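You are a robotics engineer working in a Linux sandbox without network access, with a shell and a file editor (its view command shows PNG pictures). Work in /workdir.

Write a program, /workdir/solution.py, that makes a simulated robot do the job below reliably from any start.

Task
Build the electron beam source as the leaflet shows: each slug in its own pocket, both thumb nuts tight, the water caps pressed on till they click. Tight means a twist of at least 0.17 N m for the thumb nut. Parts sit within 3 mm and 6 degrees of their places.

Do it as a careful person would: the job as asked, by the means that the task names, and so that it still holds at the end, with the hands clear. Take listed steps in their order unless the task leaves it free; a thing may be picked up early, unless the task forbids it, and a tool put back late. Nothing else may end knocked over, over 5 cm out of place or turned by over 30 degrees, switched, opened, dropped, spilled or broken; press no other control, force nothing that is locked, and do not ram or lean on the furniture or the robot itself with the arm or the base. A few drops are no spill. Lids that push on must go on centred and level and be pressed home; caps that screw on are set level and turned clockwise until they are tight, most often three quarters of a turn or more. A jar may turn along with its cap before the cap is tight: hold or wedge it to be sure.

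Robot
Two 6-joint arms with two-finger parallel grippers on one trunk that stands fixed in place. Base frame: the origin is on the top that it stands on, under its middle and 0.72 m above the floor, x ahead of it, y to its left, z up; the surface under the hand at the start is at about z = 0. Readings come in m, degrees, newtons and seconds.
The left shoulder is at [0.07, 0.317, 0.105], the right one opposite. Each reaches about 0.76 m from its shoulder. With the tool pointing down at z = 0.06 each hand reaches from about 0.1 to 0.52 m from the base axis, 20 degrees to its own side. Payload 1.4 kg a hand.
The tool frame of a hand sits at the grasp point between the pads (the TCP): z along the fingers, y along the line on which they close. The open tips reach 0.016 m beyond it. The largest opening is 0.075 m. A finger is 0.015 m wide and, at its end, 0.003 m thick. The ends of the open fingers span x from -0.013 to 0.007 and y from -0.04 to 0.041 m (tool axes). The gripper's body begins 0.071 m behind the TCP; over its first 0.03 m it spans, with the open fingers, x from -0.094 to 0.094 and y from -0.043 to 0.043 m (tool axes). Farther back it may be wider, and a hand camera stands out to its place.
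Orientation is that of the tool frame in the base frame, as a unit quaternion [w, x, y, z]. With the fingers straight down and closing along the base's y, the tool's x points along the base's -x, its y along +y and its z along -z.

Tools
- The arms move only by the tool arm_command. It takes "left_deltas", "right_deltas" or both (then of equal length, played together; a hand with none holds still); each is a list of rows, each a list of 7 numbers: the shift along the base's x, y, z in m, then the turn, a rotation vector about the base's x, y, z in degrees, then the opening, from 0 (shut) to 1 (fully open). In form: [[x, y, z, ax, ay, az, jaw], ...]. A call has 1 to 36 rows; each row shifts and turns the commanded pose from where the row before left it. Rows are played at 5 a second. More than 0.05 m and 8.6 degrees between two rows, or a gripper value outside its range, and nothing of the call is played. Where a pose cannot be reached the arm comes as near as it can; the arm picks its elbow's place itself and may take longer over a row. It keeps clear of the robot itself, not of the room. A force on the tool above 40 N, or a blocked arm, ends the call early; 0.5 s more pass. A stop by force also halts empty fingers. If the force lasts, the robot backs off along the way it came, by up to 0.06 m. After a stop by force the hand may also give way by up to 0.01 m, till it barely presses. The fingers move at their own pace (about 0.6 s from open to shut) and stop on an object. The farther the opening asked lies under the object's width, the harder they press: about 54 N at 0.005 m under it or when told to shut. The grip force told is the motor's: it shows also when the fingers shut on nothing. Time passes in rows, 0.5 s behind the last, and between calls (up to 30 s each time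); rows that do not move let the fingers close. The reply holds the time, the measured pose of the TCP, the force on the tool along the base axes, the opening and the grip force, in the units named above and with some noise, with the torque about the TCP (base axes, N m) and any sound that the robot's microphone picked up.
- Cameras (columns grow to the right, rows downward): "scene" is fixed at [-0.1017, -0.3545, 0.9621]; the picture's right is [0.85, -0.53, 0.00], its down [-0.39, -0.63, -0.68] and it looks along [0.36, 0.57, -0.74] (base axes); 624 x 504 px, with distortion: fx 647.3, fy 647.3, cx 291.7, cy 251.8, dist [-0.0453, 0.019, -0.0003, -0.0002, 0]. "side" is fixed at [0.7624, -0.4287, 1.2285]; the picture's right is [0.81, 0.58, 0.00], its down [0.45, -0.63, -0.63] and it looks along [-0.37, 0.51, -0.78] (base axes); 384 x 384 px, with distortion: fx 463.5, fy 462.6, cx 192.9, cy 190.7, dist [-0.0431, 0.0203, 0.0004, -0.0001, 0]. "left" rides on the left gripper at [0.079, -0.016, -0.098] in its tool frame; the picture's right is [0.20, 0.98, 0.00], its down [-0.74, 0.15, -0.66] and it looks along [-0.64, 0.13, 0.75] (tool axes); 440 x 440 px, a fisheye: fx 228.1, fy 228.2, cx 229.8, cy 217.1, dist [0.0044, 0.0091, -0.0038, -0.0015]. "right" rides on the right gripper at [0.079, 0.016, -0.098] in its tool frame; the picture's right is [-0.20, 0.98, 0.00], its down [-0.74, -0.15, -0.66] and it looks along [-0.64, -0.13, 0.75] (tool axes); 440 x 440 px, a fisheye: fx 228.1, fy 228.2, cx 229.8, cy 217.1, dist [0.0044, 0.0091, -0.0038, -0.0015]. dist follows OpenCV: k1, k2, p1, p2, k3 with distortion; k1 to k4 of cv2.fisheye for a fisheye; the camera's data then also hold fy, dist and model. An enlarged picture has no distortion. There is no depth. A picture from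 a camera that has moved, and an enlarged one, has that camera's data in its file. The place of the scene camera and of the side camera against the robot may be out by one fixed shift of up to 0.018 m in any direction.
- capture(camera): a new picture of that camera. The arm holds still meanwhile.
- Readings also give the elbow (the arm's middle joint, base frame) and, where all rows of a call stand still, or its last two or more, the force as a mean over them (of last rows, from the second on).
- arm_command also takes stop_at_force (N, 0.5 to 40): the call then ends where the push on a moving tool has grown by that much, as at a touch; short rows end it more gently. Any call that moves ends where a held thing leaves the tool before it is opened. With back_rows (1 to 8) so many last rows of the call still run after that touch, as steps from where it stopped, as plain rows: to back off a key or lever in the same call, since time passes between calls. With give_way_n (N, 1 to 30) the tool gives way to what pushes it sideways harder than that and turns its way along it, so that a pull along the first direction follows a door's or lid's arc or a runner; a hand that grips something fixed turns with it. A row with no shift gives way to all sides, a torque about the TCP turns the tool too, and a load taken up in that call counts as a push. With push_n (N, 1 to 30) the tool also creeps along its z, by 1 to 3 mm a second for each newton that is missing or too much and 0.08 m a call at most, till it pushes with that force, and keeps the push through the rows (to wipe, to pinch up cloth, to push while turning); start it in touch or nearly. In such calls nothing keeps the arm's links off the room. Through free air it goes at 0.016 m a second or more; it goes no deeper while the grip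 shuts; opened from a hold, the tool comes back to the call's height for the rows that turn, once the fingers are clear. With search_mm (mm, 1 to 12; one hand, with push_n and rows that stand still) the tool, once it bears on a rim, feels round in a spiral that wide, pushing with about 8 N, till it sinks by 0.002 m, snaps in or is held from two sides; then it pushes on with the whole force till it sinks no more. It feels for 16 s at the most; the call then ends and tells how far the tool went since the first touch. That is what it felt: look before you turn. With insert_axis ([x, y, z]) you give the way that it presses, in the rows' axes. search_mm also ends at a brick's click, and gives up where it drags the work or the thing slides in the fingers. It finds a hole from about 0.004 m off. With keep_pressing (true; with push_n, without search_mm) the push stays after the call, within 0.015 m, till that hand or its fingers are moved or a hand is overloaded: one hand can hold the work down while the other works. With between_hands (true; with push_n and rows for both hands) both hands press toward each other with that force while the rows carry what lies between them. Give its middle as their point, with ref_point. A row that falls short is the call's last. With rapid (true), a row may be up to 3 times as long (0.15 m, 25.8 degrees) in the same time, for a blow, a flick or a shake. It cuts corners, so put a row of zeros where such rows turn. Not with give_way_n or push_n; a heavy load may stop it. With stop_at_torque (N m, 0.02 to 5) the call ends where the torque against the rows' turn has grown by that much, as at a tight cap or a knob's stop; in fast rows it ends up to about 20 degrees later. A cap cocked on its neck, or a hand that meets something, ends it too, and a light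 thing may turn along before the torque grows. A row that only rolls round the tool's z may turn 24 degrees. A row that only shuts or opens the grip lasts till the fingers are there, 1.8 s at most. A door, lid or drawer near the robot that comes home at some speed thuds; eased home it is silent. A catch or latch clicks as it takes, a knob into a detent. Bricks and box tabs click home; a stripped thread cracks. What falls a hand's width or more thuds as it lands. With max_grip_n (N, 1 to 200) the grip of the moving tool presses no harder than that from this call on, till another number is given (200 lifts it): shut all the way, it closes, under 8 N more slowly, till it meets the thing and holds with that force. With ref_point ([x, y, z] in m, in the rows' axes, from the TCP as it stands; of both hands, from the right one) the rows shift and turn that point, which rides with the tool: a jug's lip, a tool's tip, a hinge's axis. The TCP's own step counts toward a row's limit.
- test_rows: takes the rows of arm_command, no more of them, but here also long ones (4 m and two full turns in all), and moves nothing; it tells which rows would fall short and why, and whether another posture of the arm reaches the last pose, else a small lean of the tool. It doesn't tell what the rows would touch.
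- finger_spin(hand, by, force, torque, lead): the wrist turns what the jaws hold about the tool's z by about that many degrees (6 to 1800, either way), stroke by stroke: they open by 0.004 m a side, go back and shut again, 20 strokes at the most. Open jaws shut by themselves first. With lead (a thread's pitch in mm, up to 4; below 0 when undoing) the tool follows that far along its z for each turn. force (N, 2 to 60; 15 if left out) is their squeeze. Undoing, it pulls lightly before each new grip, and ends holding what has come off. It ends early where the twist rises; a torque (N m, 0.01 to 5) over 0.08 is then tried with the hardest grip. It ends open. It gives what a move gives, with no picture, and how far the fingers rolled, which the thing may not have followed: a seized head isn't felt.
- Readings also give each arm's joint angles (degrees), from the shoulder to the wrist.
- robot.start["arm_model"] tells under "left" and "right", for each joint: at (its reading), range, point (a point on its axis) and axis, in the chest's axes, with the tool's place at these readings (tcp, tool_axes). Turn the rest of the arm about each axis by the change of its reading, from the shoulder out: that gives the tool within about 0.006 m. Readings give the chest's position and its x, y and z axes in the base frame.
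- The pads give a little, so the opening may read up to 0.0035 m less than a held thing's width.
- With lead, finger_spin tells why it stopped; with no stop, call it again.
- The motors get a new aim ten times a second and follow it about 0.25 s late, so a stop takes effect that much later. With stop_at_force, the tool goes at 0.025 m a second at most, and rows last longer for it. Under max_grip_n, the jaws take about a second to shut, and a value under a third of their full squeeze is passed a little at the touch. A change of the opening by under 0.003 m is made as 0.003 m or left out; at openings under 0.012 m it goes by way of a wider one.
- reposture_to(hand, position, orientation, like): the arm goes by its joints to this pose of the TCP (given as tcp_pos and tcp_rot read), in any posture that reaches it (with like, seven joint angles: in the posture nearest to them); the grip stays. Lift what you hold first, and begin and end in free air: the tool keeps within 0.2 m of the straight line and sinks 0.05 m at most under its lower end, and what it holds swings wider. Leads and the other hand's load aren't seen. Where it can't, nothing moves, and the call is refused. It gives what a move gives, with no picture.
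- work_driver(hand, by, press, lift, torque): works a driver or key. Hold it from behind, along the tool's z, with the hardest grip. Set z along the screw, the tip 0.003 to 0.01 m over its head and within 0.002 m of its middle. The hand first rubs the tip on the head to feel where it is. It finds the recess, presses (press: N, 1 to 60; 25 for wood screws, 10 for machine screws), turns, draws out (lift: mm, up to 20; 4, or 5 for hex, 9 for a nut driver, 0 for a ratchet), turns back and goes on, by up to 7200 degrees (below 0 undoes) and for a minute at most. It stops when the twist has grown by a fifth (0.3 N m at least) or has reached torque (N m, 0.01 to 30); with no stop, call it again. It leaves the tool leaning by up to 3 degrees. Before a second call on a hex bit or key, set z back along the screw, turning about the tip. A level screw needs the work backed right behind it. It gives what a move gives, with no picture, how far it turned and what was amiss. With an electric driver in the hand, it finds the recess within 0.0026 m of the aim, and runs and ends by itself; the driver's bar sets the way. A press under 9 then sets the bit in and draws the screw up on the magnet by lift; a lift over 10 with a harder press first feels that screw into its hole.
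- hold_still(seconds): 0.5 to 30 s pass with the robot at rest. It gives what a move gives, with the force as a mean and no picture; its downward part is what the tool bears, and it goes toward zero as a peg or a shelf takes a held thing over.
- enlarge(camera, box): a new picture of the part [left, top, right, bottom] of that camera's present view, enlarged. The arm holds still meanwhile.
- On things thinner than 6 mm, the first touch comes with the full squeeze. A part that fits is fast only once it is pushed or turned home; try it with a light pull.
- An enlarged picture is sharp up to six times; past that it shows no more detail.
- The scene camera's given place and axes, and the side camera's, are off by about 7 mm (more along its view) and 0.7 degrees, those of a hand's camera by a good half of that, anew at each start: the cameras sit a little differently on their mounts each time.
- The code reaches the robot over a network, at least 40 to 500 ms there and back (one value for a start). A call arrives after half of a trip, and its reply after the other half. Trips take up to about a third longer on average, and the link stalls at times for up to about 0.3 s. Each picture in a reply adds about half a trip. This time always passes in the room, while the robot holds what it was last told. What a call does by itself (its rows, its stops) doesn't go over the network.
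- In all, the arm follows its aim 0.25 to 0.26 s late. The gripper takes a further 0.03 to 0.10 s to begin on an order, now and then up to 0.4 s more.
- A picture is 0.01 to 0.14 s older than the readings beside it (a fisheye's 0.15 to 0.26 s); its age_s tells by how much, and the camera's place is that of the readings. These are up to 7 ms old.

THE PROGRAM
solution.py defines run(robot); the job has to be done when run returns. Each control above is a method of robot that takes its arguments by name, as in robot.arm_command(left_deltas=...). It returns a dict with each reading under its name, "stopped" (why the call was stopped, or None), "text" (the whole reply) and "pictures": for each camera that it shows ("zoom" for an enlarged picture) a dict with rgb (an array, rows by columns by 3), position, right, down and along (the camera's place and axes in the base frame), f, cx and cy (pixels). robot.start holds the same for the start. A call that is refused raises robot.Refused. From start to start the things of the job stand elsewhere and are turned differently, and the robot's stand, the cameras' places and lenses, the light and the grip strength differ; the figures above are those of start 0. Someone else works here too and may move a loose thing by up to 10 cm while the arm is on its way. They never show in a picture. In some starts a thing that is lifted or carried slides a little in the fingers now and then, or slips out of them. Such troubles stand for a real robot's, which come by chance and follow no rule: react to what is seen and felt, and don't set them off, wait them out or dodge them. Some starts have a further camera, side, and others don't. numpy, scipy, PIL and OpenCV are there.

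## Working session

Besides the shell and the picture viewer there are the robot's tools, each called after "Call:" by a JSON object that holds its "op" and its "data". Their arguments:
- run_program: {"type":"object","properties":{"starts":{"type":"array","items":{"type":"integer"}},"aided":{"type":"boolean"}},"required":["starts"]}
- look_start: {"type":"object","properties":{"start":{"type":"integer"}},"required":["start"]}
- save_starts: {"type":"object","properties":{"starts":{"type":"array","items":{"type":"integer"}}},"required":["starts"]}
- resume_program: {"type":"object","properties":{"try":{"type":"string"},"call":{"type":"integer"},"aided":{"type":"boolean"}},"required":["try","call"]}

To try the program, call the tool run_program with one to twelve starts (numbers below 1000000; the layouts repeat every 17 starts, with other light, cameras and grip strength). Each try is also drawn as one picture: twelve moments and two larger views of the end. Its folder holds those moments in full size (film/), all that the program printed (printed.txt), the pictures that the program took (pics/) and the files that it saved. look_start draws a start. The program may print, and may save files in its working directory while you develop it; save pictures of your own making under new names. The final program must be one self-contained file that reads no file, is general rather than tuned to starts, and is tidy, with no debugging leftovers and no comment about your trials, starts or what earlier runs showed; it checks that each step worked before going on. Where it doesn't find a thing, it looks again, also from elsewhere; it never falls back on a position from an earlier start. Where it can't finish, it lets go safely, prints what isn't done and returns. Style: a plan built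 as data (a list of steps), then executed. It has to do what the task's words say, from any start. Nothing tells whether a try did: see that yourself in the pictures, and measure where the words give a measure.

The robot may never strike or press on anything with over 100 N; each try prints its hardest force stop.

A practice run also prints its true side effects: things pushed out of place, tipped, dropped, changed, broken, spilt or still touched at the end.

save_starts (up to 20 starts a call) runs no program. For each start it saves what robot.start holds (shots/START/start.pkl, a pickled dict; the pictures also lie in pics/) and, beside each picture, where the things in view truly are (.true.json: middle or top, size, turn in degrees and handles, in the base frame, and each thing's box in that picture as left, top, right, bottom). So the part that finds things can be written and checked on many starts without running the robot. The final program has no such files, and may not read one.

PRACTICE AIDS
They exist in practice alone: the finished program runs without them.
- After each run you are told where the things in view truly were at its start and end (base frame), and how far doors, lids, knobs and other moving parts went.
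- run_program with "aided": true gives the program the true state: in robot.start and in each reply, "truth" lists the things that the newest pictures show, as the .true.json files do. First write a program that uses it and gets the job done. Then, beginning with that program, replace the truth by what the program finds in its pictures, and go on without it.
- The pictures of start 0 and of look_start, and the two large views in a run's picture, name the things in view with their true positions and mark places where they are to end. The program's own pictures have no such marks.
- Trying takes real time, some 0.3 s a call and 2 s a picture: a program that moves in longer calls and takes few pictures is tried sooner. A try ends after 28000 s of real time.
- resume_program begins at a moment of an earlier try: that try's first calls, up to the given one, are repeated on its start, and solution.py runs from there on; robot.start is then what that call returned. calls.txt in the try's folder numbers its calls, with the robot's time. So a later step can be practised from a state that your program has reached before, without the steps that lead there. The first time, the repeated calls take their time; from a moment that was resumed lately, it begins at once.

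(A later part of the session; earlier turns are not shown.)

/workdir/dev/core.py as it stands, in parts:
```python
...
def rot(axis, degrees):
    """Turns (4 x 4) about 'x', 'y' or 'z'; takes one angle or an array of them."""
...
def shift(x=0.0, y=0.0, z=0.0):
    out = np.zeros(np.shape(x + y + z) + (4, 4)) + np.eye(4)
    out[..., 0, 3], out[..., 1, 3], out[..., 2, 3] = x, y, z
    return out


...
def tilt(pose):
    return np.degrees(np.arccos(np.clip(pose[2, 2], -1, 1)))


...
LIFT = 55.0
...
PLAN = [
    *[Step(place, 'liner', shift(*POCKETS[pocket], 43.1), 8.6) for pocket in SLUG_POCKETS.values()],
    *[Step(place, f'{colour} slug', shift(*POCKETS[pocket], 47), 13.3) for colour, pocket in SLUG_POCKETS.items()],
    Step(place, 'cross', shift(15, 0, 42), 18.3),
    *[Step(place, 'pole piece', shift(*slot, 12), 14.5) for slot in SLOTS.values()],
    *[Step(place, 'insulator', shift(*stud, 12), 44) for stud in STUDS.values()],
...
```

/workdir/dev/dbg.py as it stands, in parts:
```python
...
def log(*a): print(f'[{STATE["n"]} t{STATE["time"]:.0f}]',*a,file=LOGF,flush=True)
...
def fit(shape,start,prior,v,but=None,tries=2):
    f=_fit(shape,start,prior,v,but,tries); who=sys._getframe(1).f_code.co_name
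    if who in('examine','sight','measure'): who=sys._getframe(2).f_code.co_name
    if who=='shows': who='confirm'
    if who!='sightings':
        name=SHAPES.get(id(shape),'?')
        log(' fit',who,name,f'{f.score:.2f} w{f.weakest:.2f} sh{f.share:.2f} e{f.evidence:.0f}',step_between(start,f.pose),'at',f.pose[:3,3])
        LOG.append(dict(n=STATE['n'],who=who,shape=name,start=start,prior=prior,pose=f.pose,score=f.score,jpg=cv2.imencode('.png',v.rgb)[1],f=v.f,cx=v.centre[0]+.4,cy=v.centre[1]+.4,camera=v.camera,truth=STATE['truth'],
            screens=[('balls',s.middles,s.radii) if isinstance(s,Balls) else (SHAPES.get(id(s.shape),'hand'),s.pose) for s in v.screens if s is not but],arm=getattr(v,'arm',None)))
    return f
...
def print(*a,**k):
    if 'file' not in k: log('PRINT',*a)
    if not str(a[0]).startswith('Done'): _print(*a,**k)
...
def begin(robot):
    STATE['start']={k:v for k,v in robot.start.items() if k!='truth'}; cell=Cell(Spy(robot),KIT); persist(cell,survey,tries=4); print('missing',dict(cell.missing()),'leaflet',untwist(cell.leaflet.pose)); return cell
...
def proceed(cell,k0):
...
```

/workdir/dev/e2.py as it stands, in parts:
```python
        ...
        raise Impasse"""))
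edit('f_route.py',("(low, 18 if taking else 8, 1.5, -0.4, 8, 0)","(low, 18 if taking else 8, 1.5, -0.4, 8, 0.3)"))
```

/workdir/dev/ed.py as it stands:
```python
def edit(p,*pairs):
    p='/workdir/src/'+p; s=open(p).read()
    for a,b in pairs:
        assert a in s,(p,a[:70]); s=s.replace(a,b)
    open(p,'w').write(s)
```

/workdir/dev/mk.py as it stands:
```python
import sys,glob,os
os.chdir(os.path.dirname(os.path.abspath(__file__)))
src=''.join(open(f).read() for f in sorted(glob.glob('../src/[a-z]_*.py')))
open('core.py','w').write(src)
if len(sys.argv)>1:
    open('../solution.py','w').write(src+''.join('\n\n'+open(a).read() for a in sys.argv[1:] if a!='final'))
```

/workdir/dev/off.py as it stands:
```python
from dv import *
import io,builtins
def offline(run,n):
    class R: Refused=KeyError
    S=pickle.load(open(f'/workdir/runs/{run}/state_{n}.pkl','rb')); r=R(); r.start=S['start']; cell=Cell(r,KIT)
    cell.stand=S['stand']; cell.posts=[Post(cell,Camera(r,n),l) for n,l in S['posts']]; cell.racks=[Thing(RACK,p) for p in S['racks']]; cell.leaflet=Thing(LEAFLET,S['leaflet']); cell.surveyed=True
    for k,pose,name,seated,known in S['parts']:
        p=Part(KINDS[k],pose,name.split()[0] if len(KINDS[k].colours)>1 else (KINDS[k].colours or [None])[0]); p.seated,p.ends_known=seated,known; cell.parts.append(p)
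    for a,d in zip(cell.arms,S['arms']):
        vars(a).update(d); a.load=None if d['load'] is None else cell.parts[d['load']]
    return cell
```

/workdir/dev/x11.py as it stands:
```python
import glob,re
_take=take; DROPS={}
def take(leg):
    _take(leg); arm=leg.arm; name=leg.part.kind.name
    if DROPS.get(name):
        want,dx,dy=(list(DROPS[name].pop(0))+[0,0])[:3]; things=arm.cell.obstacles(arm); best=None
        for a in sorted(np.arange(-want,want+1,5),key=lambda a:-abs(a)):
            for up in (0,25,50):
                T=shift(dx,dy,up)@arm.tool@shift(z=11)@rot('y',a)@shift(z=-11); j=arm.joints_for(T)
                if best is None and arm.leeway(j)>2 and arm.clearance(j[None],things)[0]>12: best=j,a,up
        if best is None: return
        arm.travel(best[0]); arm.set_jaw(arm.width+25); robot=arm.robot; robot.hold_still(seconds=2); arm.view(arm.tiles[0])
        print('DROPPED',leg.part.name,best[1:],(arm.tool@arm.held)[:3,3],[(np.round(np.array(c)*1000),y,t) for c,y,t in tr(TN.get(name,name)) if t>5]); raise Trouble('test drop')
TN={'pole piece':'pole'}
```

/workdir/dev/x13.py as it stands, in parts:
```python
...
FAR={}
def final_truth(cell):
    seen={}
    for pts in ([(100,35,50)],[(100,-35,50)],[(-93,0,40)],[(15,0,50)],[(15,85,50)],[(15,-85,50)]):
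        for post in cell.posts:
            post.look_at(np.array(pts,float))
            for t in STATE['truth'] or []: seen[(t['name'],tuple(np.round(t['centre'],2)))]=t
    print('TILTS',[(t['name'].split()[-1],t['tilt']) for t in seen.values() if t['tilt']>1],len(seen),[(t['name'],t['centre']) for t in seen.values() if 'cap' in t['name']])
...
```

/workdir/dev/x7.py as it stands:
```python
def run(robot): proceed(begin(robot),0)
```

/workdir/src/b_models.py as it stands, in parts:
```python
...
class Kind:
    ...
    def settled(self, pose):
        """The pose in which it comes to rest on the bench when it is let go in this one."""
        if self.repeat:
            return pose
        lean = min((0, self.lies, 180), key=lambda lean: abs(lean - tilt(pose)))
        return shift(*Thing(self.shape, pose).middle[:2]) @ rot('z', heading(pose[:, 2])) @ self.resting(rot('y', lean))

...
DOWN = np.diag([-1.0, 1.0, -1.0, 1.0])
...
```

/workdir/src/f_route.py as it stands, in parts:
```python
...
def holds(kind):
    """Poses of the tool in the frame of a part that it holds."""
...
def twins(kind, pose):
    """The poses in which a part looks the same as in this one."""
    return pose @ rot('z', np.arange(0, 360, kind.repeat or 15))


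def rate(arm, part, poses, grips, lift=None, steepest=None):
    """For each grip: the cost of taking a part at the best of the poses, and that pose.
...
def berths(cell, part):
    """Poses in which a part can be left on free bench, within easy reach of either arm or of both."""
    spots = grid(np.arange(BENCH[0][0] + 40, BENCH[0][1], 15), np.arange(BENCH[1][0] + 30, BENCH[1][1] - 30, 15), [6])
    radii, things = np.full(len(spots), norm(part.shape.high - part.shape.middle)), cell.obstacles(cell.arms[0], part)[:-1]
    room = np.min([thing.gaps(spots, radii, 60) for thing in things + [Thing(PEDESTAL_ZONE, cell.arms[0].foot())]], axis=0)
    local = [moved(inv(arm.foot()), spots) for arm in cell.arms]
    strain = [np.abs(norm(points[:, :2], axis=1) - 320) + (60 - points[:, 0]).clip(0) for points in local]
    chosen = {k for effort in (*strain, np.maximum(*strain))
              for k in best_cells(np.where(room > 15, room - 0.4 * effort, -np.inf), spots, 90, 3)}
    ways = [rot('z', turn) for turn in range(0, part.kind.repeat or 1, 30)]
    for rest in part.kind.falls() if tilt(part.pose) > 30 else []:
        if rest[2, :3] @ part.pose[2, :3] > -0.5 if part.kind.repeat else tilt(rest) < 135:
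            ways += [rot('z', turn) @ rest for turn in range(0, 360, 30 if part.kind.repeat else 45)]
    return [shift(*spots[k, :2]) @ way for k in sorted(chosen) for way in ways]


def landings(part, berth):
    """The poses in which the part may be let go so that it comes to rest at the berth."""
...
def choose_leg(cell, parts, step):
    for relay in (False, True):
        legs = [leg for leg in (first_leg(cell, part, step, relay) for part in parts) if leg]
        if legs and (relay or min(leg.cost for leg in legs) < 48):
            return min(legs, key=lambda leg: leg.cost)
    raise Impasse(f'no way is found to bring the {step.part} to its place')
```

```bash
cd /workdir/dev; cat > t43.py <<'E'
from off import *
import re
for run in sys.argv[1:]:
    st={int(m[1]):int(m[2]) for m in re.finditer(r'STATE (\d+) (\d+)',open(f'/workdir/runs/{run}/log.txt').read())}
    for k,falls in ((13,(1,2)),(14,(0,1))):
        for f in falls:
            cell=offline(run,st[k]); step=PLAN[k]; part=[p for p in cell.parts if p.name==step.part][0]
            part.pose=shift(*part.pose[:2,3])@rot('z',37*k+len(st)+st[k])@part.kind.falls()[f]; out=[]; t=time.time()
            try:
                for _ in range(6):
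                    leg=choose_leg(cell,[part],step); sl=[round(tilt(p@leg.hold@DOWN)) for p in (leg.start,leg.end)]
                    out.append(f'{leg.arm.side[0]}{round(leg.cost)}{sl}->t{round(tilt(leg.end))}')
                    if leg.final: break
                    part.pose=part.kind.settled(leg.end)
            except Trouble as e: out.append('NONE')
            print(run,step.part,f,out,round(time.time()-t),flush=True)
E
(python t43.py 035_start64 035_start66 034_start59 > /tmp/o1 2>&1 &  python t43.py 035_start65 034_start61 034_start56 > /tmp/o2 2>&1; wait); cat /tmp/o1 /tmp/o2
```

```text
035_start64 emitter 1 ['r100[40, 50]->t90', 'l57[52, 38]->t0', 'l18[0, 0]->t0'] 57
035_start64 emitter 2 ['r101[0, 0]->t180', 'r84[35, 55]->t90', 'l54[52, 38]->t0', 'l18[0, 0]->t0'] 82
035_start64 nut 0 ['r84[0, 0]->t90', 'r57[38, 38]->t14', 'l15[0, 0]->t0'] 31
035_start64 nut 1 ['r123[38, 38]->t104', 'r60[38, 38]->t14', 'l15[0, 0]->t0'] 35
035_start66 emitter 1 ['r92[40, 50]->t90', 'l56[52, 38]->t0', 'l17[0, 0]->t0'] 55
035_start66 emitter 2 ['r118[40, 50]->t90', 'NONE'] 50
035_start66 nut 0 ['NONE'] 15
035_start66 nut 1 ['r205[38, 38]->t104', 'l74[38, 38]->t14', 'l15[0, 0]->t0'] 34
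034_start59 emitter 1 ['r86[35, 55]->t90', 'l47[52, 38]->t0', 'r16[0, 0]->t0'] 42
034_start59 emitter 2 ['r85[35, 55]->t90', 'l47[52, 38]->t0', 'r16[0, 0]->t0'] 43
034_start59 nut 0 ['r74[0, 0]->t90', 'r57[38, 38]->t14', 'l15[0, 0]->t0'] 28
034_start59 nut 1 ['r130[38, 38]->t104', 'r70[32, 44]->t14', 'l15[0, 0]->t0'] 30
035_start65 emitter 1 ['r82[35, 55]->t90', 'l50[52, 38]->t0', 'l19[0, 0]->t0'] 56
035_start65 emitter 2 ['r92[35, 55]->t90', 'l51[52, 38]->t0', 'l19[0, 0]->t0'] 60
035_start65 nut 0 ['l74[0, 0]->t90', 'r58[38, 38]->t14', 'l15[0, 0]->t0'] 34
035_start65 nut 1 ['l126[38, 38]->t104', 'r70[38, 38]->t14', 'l15[0, 0]->t0'] 42
034_start61 emitter 1 ['r89[40, 50]->t90', 'l47[52, 38]->t0', 'l17[0, 0]->t0'] 36
034_start61 emitter 2 ['r106[40, 50]->t90', 'l73[52, 38]->t0', 'l17[0, 0]->t0'] 35
034_start61 nut 0 ['r71[38, 38]->t14', 'l15[0, 0]->t0'] 16
034_start61 nut 1 ['r115[38, 38]->t104', 'r58[38, 38]->t14', 'l15[0, 0]->t0'] 36
034_start56 emitter 1 ['r85[40, 50]->t90', 'l46[52, 38]->t0', 'l16[0, 0]->t0'] 45
034_start56 emitter 2 ['r123[15, 15]->t180', 'l102[35, 55]->t90', 'r60[52, 38]->t0', 'r17[0, 0]->t0'] 63
034_start56 nut 0 ['r75[0, 0]->t90', 'r58[38, 38]->t14', 'l15[0, 0]->t0'] 26
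034_start56 nut 1 ['r144[38, 38]->t104', 'l74[0, 0]->t90', 'l57[38, 38]->t14', 'r15[0, 0]->t0'] 48
```

```bash
cd /workdir/dev; cat > e1.py <<'E'
from ed import edit
edit('f_route.py',
("""    for rest in part.kind.falls() if tilt(part.pose) > 30 else []:
        if rest[2, :3] @ part.pose[2, :3] > -0.5 if part.kind.repeat else tilt(rest) < 135:
""","""    ups = twins(part.kind, part.pose)[:, 2, :3]
    for rest in part.kind.falls() if tilt(part.pose) > 30 else []:
        if (ups @ rest[2, :3]).max() > -0.5 if part.kind.repeat else tilt(rest) < 135:
"""))
E
python e1.py; python mk.py dbg.py x7.py; cat > t44.py <<'E'
from off import *
import re
run='035_start66'
st={int(m[1]):int(m[2]) for m in re.finditer(r'STATE (\d+) (\d+)',open(f'/workdir/runs/{run}/log.txt').read())}
k=14; cell=offline(run,st[k]); step=PLAN[k]; part=[p for p in cell.parts if p.name==step.part][0]
part.pose=shift(*part.pose[:2,3])@rot('z',37*k+len(st)+st[k])@part.kind.falls()[0]
print(part.pose); G=holds(part.kind)
for arm in cell.arms: print(arm.side,arm.errors[:6],rate(arm,part,twins(part.kind,part.pose),G)[0].round())
for b in berths(cell,part):
    if tilt(b)<5:
        print(b[:2,3],[rate(arm,part,landings(part,b),G,LIFT)[0].round()[[11,12,19,20]] for arm in cell.arms])
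E
python t44.py
```

```text
[[   0.     -0.66    0.75 -207.44]
 [   0.      0.75    0.66 -337.59]
 [  -1.      0.      0.     12.59]
 [   0.      0.      0.      1.  ]]
left [-0.68 -0.19 -0.04 -3.53  1.19  1.13] [inf inf inf inf inf inf inf inf inf inf inf inf inf inf inf inf inf inf inf inf inf inf inf inf inf inf inf inf inf inf inf]
right [-0.82  0.1   0.18 -1.19 -0.09 -0.37] [inf inf inf inf inf inf inf inf inf inf inf inf inf inf inf inf inf inf inf inf inf inf inf inf inf inf inf inf inf inf inf]
[-220.  -10.] [array([inf, inf, 22., 44.]), array([inf, inf, 21., 38.])]
[-220.   65.] [array([44., inf, 24., 41.]), array([inf, inf, 20., 34.])]
[-205. -115.] [array([54., inf, 20., 34.]), array([33., inf, 23., 40.])]
[-205.  -25.] [array([inf, inf, 22., 42.]), array([inf, inf, 21., 37.])]
[ -25. -175.] [array([40., inf, 20., 34.]), array([35., inf, 21., 36.])]
[  5. 185.] [array([33., inf, 21., 36.]), array([inf, inf, 20., 35.])]
[  5. 365.] [array([33., inf, 21., 35.]), array([inf, inf, inf, inf])]
[  20. -400.] [array([inf, inf, inf, inf]), array([85., inf, 21., 36.])]
[ 20. 275.] [array([33., inf, 21., 35.]), array([inf, inf, inf, inf])]
```

```bash
cd /workdir/dev; cat > x14.py <<'E'
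def run(robot):
    k=int(robot.start['pictures']['scene']['f']*1000)%2
    DROPS.update([{'nut':[(70,),(50,)],'cap':[(20,)]},{'nut':[(40,)],'cap':[(40,),(0,)]}][k])
    FAR.update([{'emitter':[(70,10)]},{'emitter':[(40,20)]}][k])
    cell=begin(robot); proceed(cell,11); final_truth(cell)
E
sed -i "s/jpg=cv2.imencode('.png',v.rgb)\[1\]/jpg=cv2.imencode('.jpg',v.rgb,[1,97])[1]/" dbg.py; python mk.py dbg.py x7.py x11.py x13.py x14.py
```

```text
(no output)
```

Call:
{"op": "run_program", "data": {"starts": [64,65,66,67,68,69], "aided": true}}

```text
start 64: the program ran to its end; ended at 1797 s after 872 calls; force stops 0; side effects: none; picture: runs/036_start64/film.png
truly, at the start (base frame, m): crucible liner middle [0.132, -0.22, 0.009], turned -68.0 degrees; copper slug middle [0.141, 0.222, 0.012], turned 171.0 degrees; crucible liner middle [0.306, 0.291, 0.009], turned -124.0 degrees; alumina slug middle [0.124, 0.07, 0.012], turned -77.0 degrees; crucible liner middle [0.258, 0.083, 0.009], turned -154.0 degrees; nitride slug middle [0.094, 0.146, 0.012], turned 88.0 degrees; crucible liner middle [0.46, 0.207, 0.009], turned 161.0 degrees; chromia slug middle [0.237, 0.217, 0.012], turned 20.0 degrees; divider cross middle [0.405, 0.075, 0.026], turned -119.0 degrees; pole piece middle [0.405, -0.255, 0.038], turned -90.0 degrees; pole piece middle [0.405, -0.325, 0.038], turned 90.0 degrees; ceramic insulator middle [0.506, -0.373, 0.009], turned -39.0 degrees; ceramic insulator middle [0.333, -0.244, 0.009], turned -175.0 degrees; emitter block middle [0.29, -0.403, 0.007], turned 163.0 degrees; thumb nut middle [0.228, -0.217, 0.007], turned 100.0 degrees; thumb nut middle [0.441, -0.19, 0.007], turned -134.0 degrees
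truly, at the end (base frame, m): crucible liner middle [0.132, -0.22, 0.009], turned -68.0 degrees; copper slug middle [0.141, 0.222, 0.012], turned 171.0 degrees; crucible liner middle [0.306, 0.291, 0.009], turned -124.0 degrees; alumina slug middle [0.124, 0.07, 0.012], turned -77.0 degrees; crucible liner middle [0.258, 0.083, 0.009], turned -154.0 degrees; nitride slug middle [0.094, 0.146, 0.012], turned 88.0 degrees; crucible liner middle [0.46, 0.207, 0.009], turned 161.0 degrees; chromia slug middle [0.237, 0.217, 0.012], turned 20.0 degrees; divider cross middle [0.405, 0.075, 0.026], turned -119.0 degrees; pole piece middle [0.405, -0.255, 0.038], turned -90.0 degrees; pole piece middle [0.405, -0.325, 0.038], turned 90.0 degrees; ceramic insulator middle [0.202, -0.101, 0.021], turned 22.0 degrees; ceramic insulator middle [0.202, -0.049, 0.021], turned -170.0 degrees; emitter block middle [0.201, -0.075, 0.037], turned 90.0 degrees; thumb nut middle [0.202, -0.101, 0.051], turned -80.0 degrees; thumb nut middle [0.202, -0.049, 0.051], turned -166.0 degrees
missing {} leaflet [229.2  -9.8   0.    0.    0.    2.5]
Trouble: the emitter is not where it was
Trouble: the emitter is not where it was
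Trouble: the emitter is not where it was
DROPPED emitter [ -56.3 -355.8   71.8] [(array([ 243., -431.,   77.]), 150.0, 9)]
Trouble: test drop
LOST emitter [ -56.3 -355.8   71.8]
DROPPED nut (np.int64(-20), 50) [ -66.2 -140.5  106.6] [(array([ 255., -200.,    7.]), 144.0, 180)]
Trouble: test drop
LOST nut [ -66.2 -140.5  106.6]
DROPPED nut (np.int64(50), 50) [ 149.1 -118.7  107.3] [(array([ 255., -200.,    7.]), 144.0, 180), (array([ 543., -356.,    7.]), -161.0, 180)]
Trouble: test drop
LOST nut [ 149.1 -118.7  107.3]
Trouble: the nut is not where it was
DROPPED blue cap (np.int64(20), 0) [219.8 297.4  64.3] []
Trouble: test drop
LOST blue cap [219.8 297.4  64.3]
all done
cpu 198 calls 860
TILTS [] 16 []

start 65: the program ran to its end; ended at 1088 s after 625 calls; force stops 0; side effects: none; picture: runs/036_start65/film.png
truly, at the start (base frame, m): crucible liner middle [0.575, 0.561, 0.009], turned 6.0 degrees; copper slug middle [0.331, 0.72, 0.012], turned 158.0 degrees; crucible liner middle [0.399, 0.598, 0.009], turned 153.0 degrees; alumina slug middle [0.562, 0.626, 0.012], turned 161.0 degrees; crucible liner middle [0.203, 0.677, 0.009], turned -175.0 degrees; nitride slug middle [0.276, 0.621, 0.012], turned 151.0 degrees; crucible liner middle [0.196, 0.433, 0.009], turned 126.0 degrees; chromia slug middle [0.377, 0.685, 0.012], turned -46.0 degrees; divider cross middle [0.374, 0.477, 0.026], turned 22.0 degrees; pole piece middle [0.455, 0.145, 0.038], turned -90.0 degrees; pole piece middle [0.455, 0.075, 0.038], turned 90.0 degrees; ceramic insulator middle [0.128, 0.182, 0.009], turned 148.0 degrees; ceramic insulator middle [0.582, 0.027, 0.009], turned -163.0 degrees; emitter block middle [0.097, 0.061, 0.007], turned -109.0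 degrees; thumb nut middle [0.327, 0.009, 0.007], turned -129.0 degrees; thumb nut middle [0.311, 0.169, 0.007], turned -103.0 degrees
truly, at the end (base frame, m): crucible liner middle [0.575, 0.561, 0.009], turned 6.0 degrees; copper slug middle [0.331, 0.72, 0.012], turned 158.0 degrees; crucible liner middle [0.399, 0.598, 0.009], turned 153.0 degrees; alumina slug middle [0.562, 0.626, 0.012], turned 161.0 degrees; crucible liner middle [0.203, 0.677, 0.009], turned -175.0 degrees; nitride slug middle [0.276, 0.621, 0.012], turned 151.0 degrees; crucible liner middle [0.196, 0.433, 0.009], turned 126.0 degrees; chromia slug middle [0.377, 0.685, 0.012], turned -46.0 degrees; divider cross middle [0.374, 0.477, 0.026], turned 22.0 degrees; pole piece middle [0.455, 0.145, 0.038], turned -90.0 degrees; pole piece middle [0.456, 0.075, 0.038], turned 89.0 degrees; ceramic insulator middle [0.252, 0.351, 0.021], turned -175.0 degrees; ceramic insulator middle [0.251, 0.299, 0.021], turned -13.0 degrees; emitter block middle [0.252, 0.326, 0.037], turned 90.0 degrees; thumb nut middle [0.252, 0.351, 0.051], turned -132.0 degrees; thumb nut middle [0.252, 0.299, 0.051], turned -86.0 degrees
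missing {} leaflet [192.7 -53.1   0.    0.    0.    0.6]
DROPPED emitter [-188.5 -416.3   72.5] []
Trouble: test drop
LOST emitter [-188.5 -416.3   72.5]
DROPPED nut (np.int64(-70), 25) [ -13.1 -318.4   81.9] []
Trouble: test drop
LOST nut [ -13.1 -318.4   81.9]
DROPPED nut (np.int64(-50), 25) [ -29.3 -160.6   81.3] []
Trouble: test drop
LOST nut [ -29.3 -160.6   81.3]
DROPPED blue cap (np.int64(-20), 0) [-238.1  136.9   68.4] []
Trouble: test drop
LOST blue cap [-238.1  136.9   68.4]
all done
cpu 71 calls 613
TILTS [] 16 []

start 66: the program ran to its end; ended at 1090 s after 610 calls; force stops 0; side effects: none; picture: runs/036_start66/film.png
truly, at the start (base frame, m): crucible liner middle [0.509, 0.411, 0.009], turned 78.0 degrees; copper slug middle [0.058, 0.099, 0.012], turned 33.0 degrees; crucible liner middle [0.176, -0.05, 0.009], turned -87.0 degrees; alumina slug middle [0.381, 0.344, 0.012], turned -77.0 degrees; crucible liner middle [0.277, 0.341, 0.009], turned 109.0 degrees; nitride slug middle [0.133, 0.403, 0.012], turned -151.0 degrees; crucible liner middle [0.487, 0.114, 0.009], turned -107.0 degrees; chromia slug middle [0.439, 0.334, 0.012], turned 110.0 degrees; divider cross middle [0.352, 0.176, 0.026], turned -55.0 degrees; pole piece middle [0.455, -0.155, 0.038], turned -90.0 degrees; pole piece middle [0.455, -0.225, 0.038], turned 90.0 degrees; ceramic insulator middle [0.506, -0.298, 0.009], turned 122.0 degrees; ceramic insulator middle [0.183, -0.225, 0.009], turned -136.0 degrees; emitter block middle [0.372, -0.363, 0.007], turned 177.0 degrees; thumb nut middle [0.349, -0.3, 0.007], turned -64.0 degrees; thumb nut middle [0.142, -0.308, 0.007], turned -13.0 degrees
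truly, at the end (base frame, m): crucible liner middle [0.509, 0.411, 0.009], turned 78.0 degrees; copper slug middle [0.058, 0.099, 0.012], turned 33.0 degrees; crucible liner middle [0.176, -0.05, 0.009], turned -87.0 degrees; alumina slug middle [0.381, 0.344, 0.012], turned -77.0 degrees; crucible liner middle [0.277, 0.341, 0.009], turned 109.0 degrees; nitride slug middle [0.133, 0.403, 0.012], turned -151.0 degrees; crucible liner middle [0.487, 0.114, 0.009], turned -107.0 degrees; chromia slug middle [0.439, 0.334, 0.012], turned 110.0 degrees; divider cross middle [0.352, 0.176, 0.026], turned -55.0 degrees; pole piece middle [0.455, -0.155, 0.038], turned -90.0 degrees; pole piece middle [0.455, -0.225, 0.038], turned 90.0 degrees; ceramic insulator middle [0.252, 0.051, 0.021], turned -176.0 degrees; ceramic insulator middle [0.252, -0.001, 0.021], turned -84.0 degrees; emitter block middle [0.252, 0.025, 0.037], turned -90.0 degrees; thumb nut middle [0.252, 0.051, 0.051], turned -165.0 degrees; thumb nut middle [0.142, -0.308, 0.007], turned -13.0 degrees
nut [  63.7 -317.5   53.1]
Trouble: the right arm did not get there: row 18 (row 18: the arm would meet the robot's body; short by 0.006 m and 2.0 degrees)
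Trouble: the right arm did not get there: row 2 (row 2: the arm would meet the robot's body; short by 0.01 m and 2.0 degrees)
Trouble: the nut does not show well from over it
Trouble: the nut does not show well from over it
Trouble: the right arm did not get there: row 8 (row 8: the arm would meet the robot's body; short by 0.006 m and 3.0 degrees)
Trouble: the nut does not show well from over it
Trouble: the right arm did not get there: row 8 (row 8: the arm would meet the robot's body; short by 0.006 m and 4.0 degrees)
Trouble: the right arm did not get there: row 4 (row 4: the arm would meet the robot's body; short by 0.003 m and 5.0 degrees)
Trouble: the right arm did not get there: row 3 (row 3: the arm would meet the robot's body; short by 0.004 m and 2.0 degrees)
Trouble: the nut does not show well from over it
Trouble: the nut does not show well from over it
Trouble: the right arm did not get there: row 9 (row 9: the arm would meet the robot's body; short by 0.007 m and 5.0 degrees)
Trouble: the right arm did not get there: row 3 (row 3: the arm would meet the robot's body; short by 0.004 m and 3.0 degrees)
Trouble: the right arm did not get there: row 3 (row 3: the arm would meet the robot's body; short by 0.006 m and 2.0 degrees)
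Trouble: the right arm did not get there: row 3 (row 3: the arm would meet the robot's body; short by 0.003 m and 4.0 degrees)
Trouble: the right arm did not get there: row 10 (row 10: the arm would meet the robot's body; short by 0.009 m and 3.0 degrees)
Trouble: the nut does not show well from over it
Trouble: the right arm did not get there: row 9 (row 9: the arm would meet the robot's body; short by 0.006 m and 5.0 degrees)
Trouble: the right arm did not get there: row 3 (row 3: the arm would meet the robot's body; short by 0.006 m and 2.0 degrees)
Trouble: the nut does not show well from over it
Trouble: the right arm did not get there: row 11 (row 11: the arm would meet the robot's body; short by 0.007 m and 5.0 degrees)
Trouble: the right arm did not get there: row 3 (row 3: the arm would meet the robot's body; short by 0.005 m and 4.0 degrees)
Trouble: the right arm did not get there: row 3 (row 3: the arm would meet the robot's body; short by 0.004 m and 5.0 degrees)
gave up at 16 place the nut at x -93, y -26 mm on the plate
cpu 247 calls 604
TILTS [] 16 []

start 67: the program ran to its end; ended at 1540 s after 757 calls; force stops 0; side effects: none; picture: runs/036_start67/film.png
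truly, at the start (base frame, m): crucible liner middle [0.202, -0.073, 0.009], turned -67.0 degrees; copper slug middle [0.49, 0.38, 0.012], turned -113.0 degrees; crucible liner middle [0.241, 0.344, 0.009], turned 103.0 degrees; alumina slug middle [0.29, 0.288, 0.012], turned -123.0 degrees; crucible liner middle [0.139, 0.102, 0.009], turned 4.0 degrees; nitride slug middle [0.438, 0.262, 0.012], turned 74.0 degrees; crucible liner middle [0.148, 0.181, 0.009], turned 43.0 degrees; chromia slug middle [0.169, 0.369, 0.012], turned 49.0 degrees; divider cross middle [0.488, 0.156, 0.026], turned 65.0 degrees; pole piece middle [0.455, -0.155, 0.038], turned -90.0 degrees; pole piece middle [0.455, -0.225, 0.038], turned 90.0 degrees; ceramic insulator middle [0.355, -0.187, 0.009], turned 64.0 degrees; ceramic insulator middle [0.581, -0.274, 0.009], turned 72.0 degrees; emitter block middle [0.281, -0.203, 0.007], turned -132.0 degrees; thumb nut middle [0.479, -0.346, 0.007], turned 17.0 degrees; thumb nut middle [0.207, -0.234, 0.007], turned -118.0 degrees
truly, at the end (base frame, m): 
missing {} leaflet [227.   -2.    0.    0.    0.   -0.1]
DROPPED emitter [ -66.7 -194.7   43.3] [(array([ 304., -206.,    7.]), -144.0, 180)]
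Trouble: test drop
LOST emitter [ -66.7 -194.7   43.3]
DROPPED nut (np.int64(-40), 25) [ 132.3 -376.8   79.5] [(array([ 478., -347.,   85.]), 15.0, 39)]
Trouble: test drop
LOST nut [ 132.3 -376.8   79.5]
Trouble: no nut is found
Trouble: no nut is found
Trouble: no nut is found
gave up at 16 place the nut at x -93, y -26 mm on the plate
cpu 194 calls 745
TILTS [('nut', 39)] 16 []

start 68: the program ran to its end; ended at 1705 s after 817 calls; force stops 0; side effects: none; picture: runs/036_start68/film.png
truly, at the start (base frame, m): crucible liner middle [0.452, 0.61, 0.009], turned -100.0 degrees; copper slug middle [0.315, 0.649, 0.012], turned -141.0 degrees; crucible liner middle [0.199, 0.286, 0.009], turned 119.0 degrees; alumina slug middle [0.203, 0.439, 0.012], turned -143.0 degrees; crucible liner middle [0.066, 0.688, 0.009], turned 26.0 degrees; nitride slug middle [0.385, 0.663, 0.012], turned 68.0 degrees; crucible liner middle [0.318, 0.732, 0.009], turned -101.0 degrees; chromia slug middle [0.343, 0.458, 0.012], turned -47.0 degrees; divider cross middle [0.309, 0.556, 0.026], turned 11.0 degrees; pole piece middle [0.455, 0.145, 0.038], turned -90.0 degrees; pole piece middle [0.455, 0.075, 0.038], turned 90.0 degrees; ceramic insulator middle [0.305, -0.021, 0.009], turned -143.0 degrees; ceramic insulator middle [0.389, -0.108, 0.009], turned 91.0 degrees; emitter block middle [0.485, 0.235, 0.007], turned -86.0 degrees; thumb nut middle [0.507, -0.015, 0.007], turned 11.0 degrees; thumb nut middle [0.317, 0.106, 0.007], turned -125.0 degrees
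truly, at the end (base frame, m): crucible liner middle [0.452, 0.61, 0.009], turned -100.0 degrees; copper slug middle [0.315, 0.649, 0.012], turned -141.0 degrees; crucible liner middle [0.199, 0.286, 0.009], turned 119.0 degrees; alumina slug middle [0.203, 0.439, 0.012], turned -143.0 degrees; crucible liner middle [0.066, 0.688, 0.009], turned 26.0 degrees; nitride slug middle [0.385, 0.663, 0.012], turned 68.0 degrees; crucible liner middle [0.318, 0.732, 0.009], turned -101.0 degrees; chromia slug middle [0.343, 0.458, 0.012], turned -47.0 degrees; divider cross middle [0.309, 0.556, 0.026], turned 11.0 degrees; pole piece middle [0.455, 0.145, 0.038], turned -90.0 degrees; pole piece middle [0.455, 0.075, 0.038], turned 90.0 degrees; ceramic insulator middle [0.252, 0.351, 0.021], turned -131.0 degrees; ceramic insulator middle [0.252, 0.299, 0.021], turned -41.0 degrees; emitter block middle [0.252, 0.325, 0.037], turned 90.0 degrees; thumb nut middle [0.252, 0.299, 0.051], turned 35.0 degrees; thumb nut middle [0.252, 0.351, 0.051], turned -82.0 degrees
missing {} leaflet [204.5  92.9   0.    0.    0.    3.2]
DROPPED emitter [-130.9 -340.7   72.2] [(array([210., -13.,   7.]), 7.0, 180)]
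Trouble: test drop
LOST emitter [-130.9 -340.7   72.2]
DROPPED nut (np.int64(-70), 25) [ -22.2 -223.4   82.5] []
Trouble: test drop
LOST nut [ -22.2 -223.4   82.5]
Trouble: the left arm did not get there: stopped in row 6 (left hand): the held thing left the tool; the commanded pose is now the measured one
LOST nut [  -2.9 -228.9   53. ]
DROPPED nut (np.int64(-50), 50) [ 169.  -336.3  104.7] [(array([342.,  93.,   8.]), 68.0, 177)]
Trouble: test drop
LOST nut [ 169.  -336.3  104.7]
Trouble: the nut does not show well from over it
Trouble: the nut does not show well from over it
DROPPED blue cap (np.int64(-20), 0) [-277.8  217.2   60.4] []
Trouble: test drop
LOST blue cap [-277.8  217.2   60.4]
Trouble: the blue cap does not click
all done
cpu 201 calls 805
TILTS [] 16 []

start 69: the program ran to its end; ended at 1772 s after 876 calls; force stops 0; side effects: none; picture: runs/036_start69/film.png
truly, at the start (base frame, m): crucible liner middle [0.205, -0.057, 0.009], turned 11.0 degrees; copper slug middle [0.407, 0.22, 0.012], turned -86.0 degrees; crucible liner middle [0.486, 0.183, 0.009], turned -22.0 degrees; alumina slug middle [0.199, 0.092, 0.012], turned -80.0 degrees; crucible liner middle [0.269, 0.307, 0.009], turned 16.0 degrees; nitride slug middle [0.34, 0.169, 0.012], turned -175.0 degrees; crucible liner middle [0.265, 0.385, 0.009], turned 85.0 degrees; chromia slug middle [0.45, 0.364, 0.012], turned 158.0 degrees; divider cross middle [0.163, 0.187, 0.026], turned 0.0 degrees; pole piece middle [0.455, -0.155, 0.038], turned -90.0 degrees; pole piece middle [0.455, -0.225, 0.038], turned 90.0 degrees; ceramic insulator middle [0.511, -0.075, 0.009], turned 150.0 degrees; ceramic insulator middle [0.196, -0.16, 0.009], turned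 -77.0 degrees; emitter block middle [0.534, -0.334, 0.007], turned -166.0 degrees; thumb nut middle [0.274, -0.243, 0.007], turned -67.0 degrees; thumb nut middle [0.218, -0.108, 0.007], turned 94.0 degrees
truly, at the end (base frame, m): crucible liner middle [0.205, -0.057, 0.009], turned 11.0 degrees; copper slug middle [0.407, 0.22, 0.012], turned -86.0 degrees; crucible liner middle [0.49, 0.191, 0.009], turned -22.0 degrees; alumina slug middle [0.199, 0.092, 0.012], turned -80.0 degrees; crucible liner middle [0.269, 0.307, 0.009], turned 16.0 degrees; nitride slug middle [0.34, 0.169, 0.012], turned -175.0 degrees; crucible liner middle [0.265, 0.385, 0.009], turned 85.0 degrees; chromia slug middle [0.451, 0.365, 0.012], turned 158.0 degrees; divider cross middle [0.163, 0.187, 0.026], turned 0.0 degrees; pole piece middle [0.455, -0.155, 0.038], turned -90.0 degrees; pole piece middle [0.455, -0.225, 0.038], turned 90.0 degrees; ceramic insulator middle [0.252, -0.001, 0.021], turned -161.0 degrees; ceramic insulator middle [0.252, 0.051, 0.021], turned -134.0 degrees; emitter block middle [0.251, 0.025, 0.037], turned -90.0 degrees; thumb nut middle [0.252, -0.001, 0.051], turned 48.0 degrees; thumb nut middle [0.252, 0.051, 0.051], turned 107.0 degrees
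missing {} leaflet [223.5 -43.1   0.    0.    0.    3.3]
DROPPED emitter [  33.4 -372.9   68.1] [(array([ 379., -346.,   76.]), 179.0, 9)]
Trouble: test drop
LOST emitter [  33.4 -372.9   68.1]
Trouble: the emitter is not where it was
DROPPED nut (np.int64(25), 0) [ -74.  -268.3   55.4] [(array([ 303., -270.,    7.]), 153.0, 180)]
Trouble: test drop
LOST nut [ -74.  -268.3   55.4]
DROPPED nut (np.int64(-45), 25) [-125.5 -127.1   78.9] [(array([ 303., -270.,    7.]), 153.0, 180)]
Trouble: test drop
LOST nut [-125.5 -127.1   78.9]
DROPPED blue cap (np.int64(-20), 0) [ 24.1 284.3  58.4] []
Trouble: test drop
LOST blue cap [ 24.1 284.3  58.4]
Trouble: the blue cap does not click
all done
cpu 160 calls 864
TILTS [] 16 []
```

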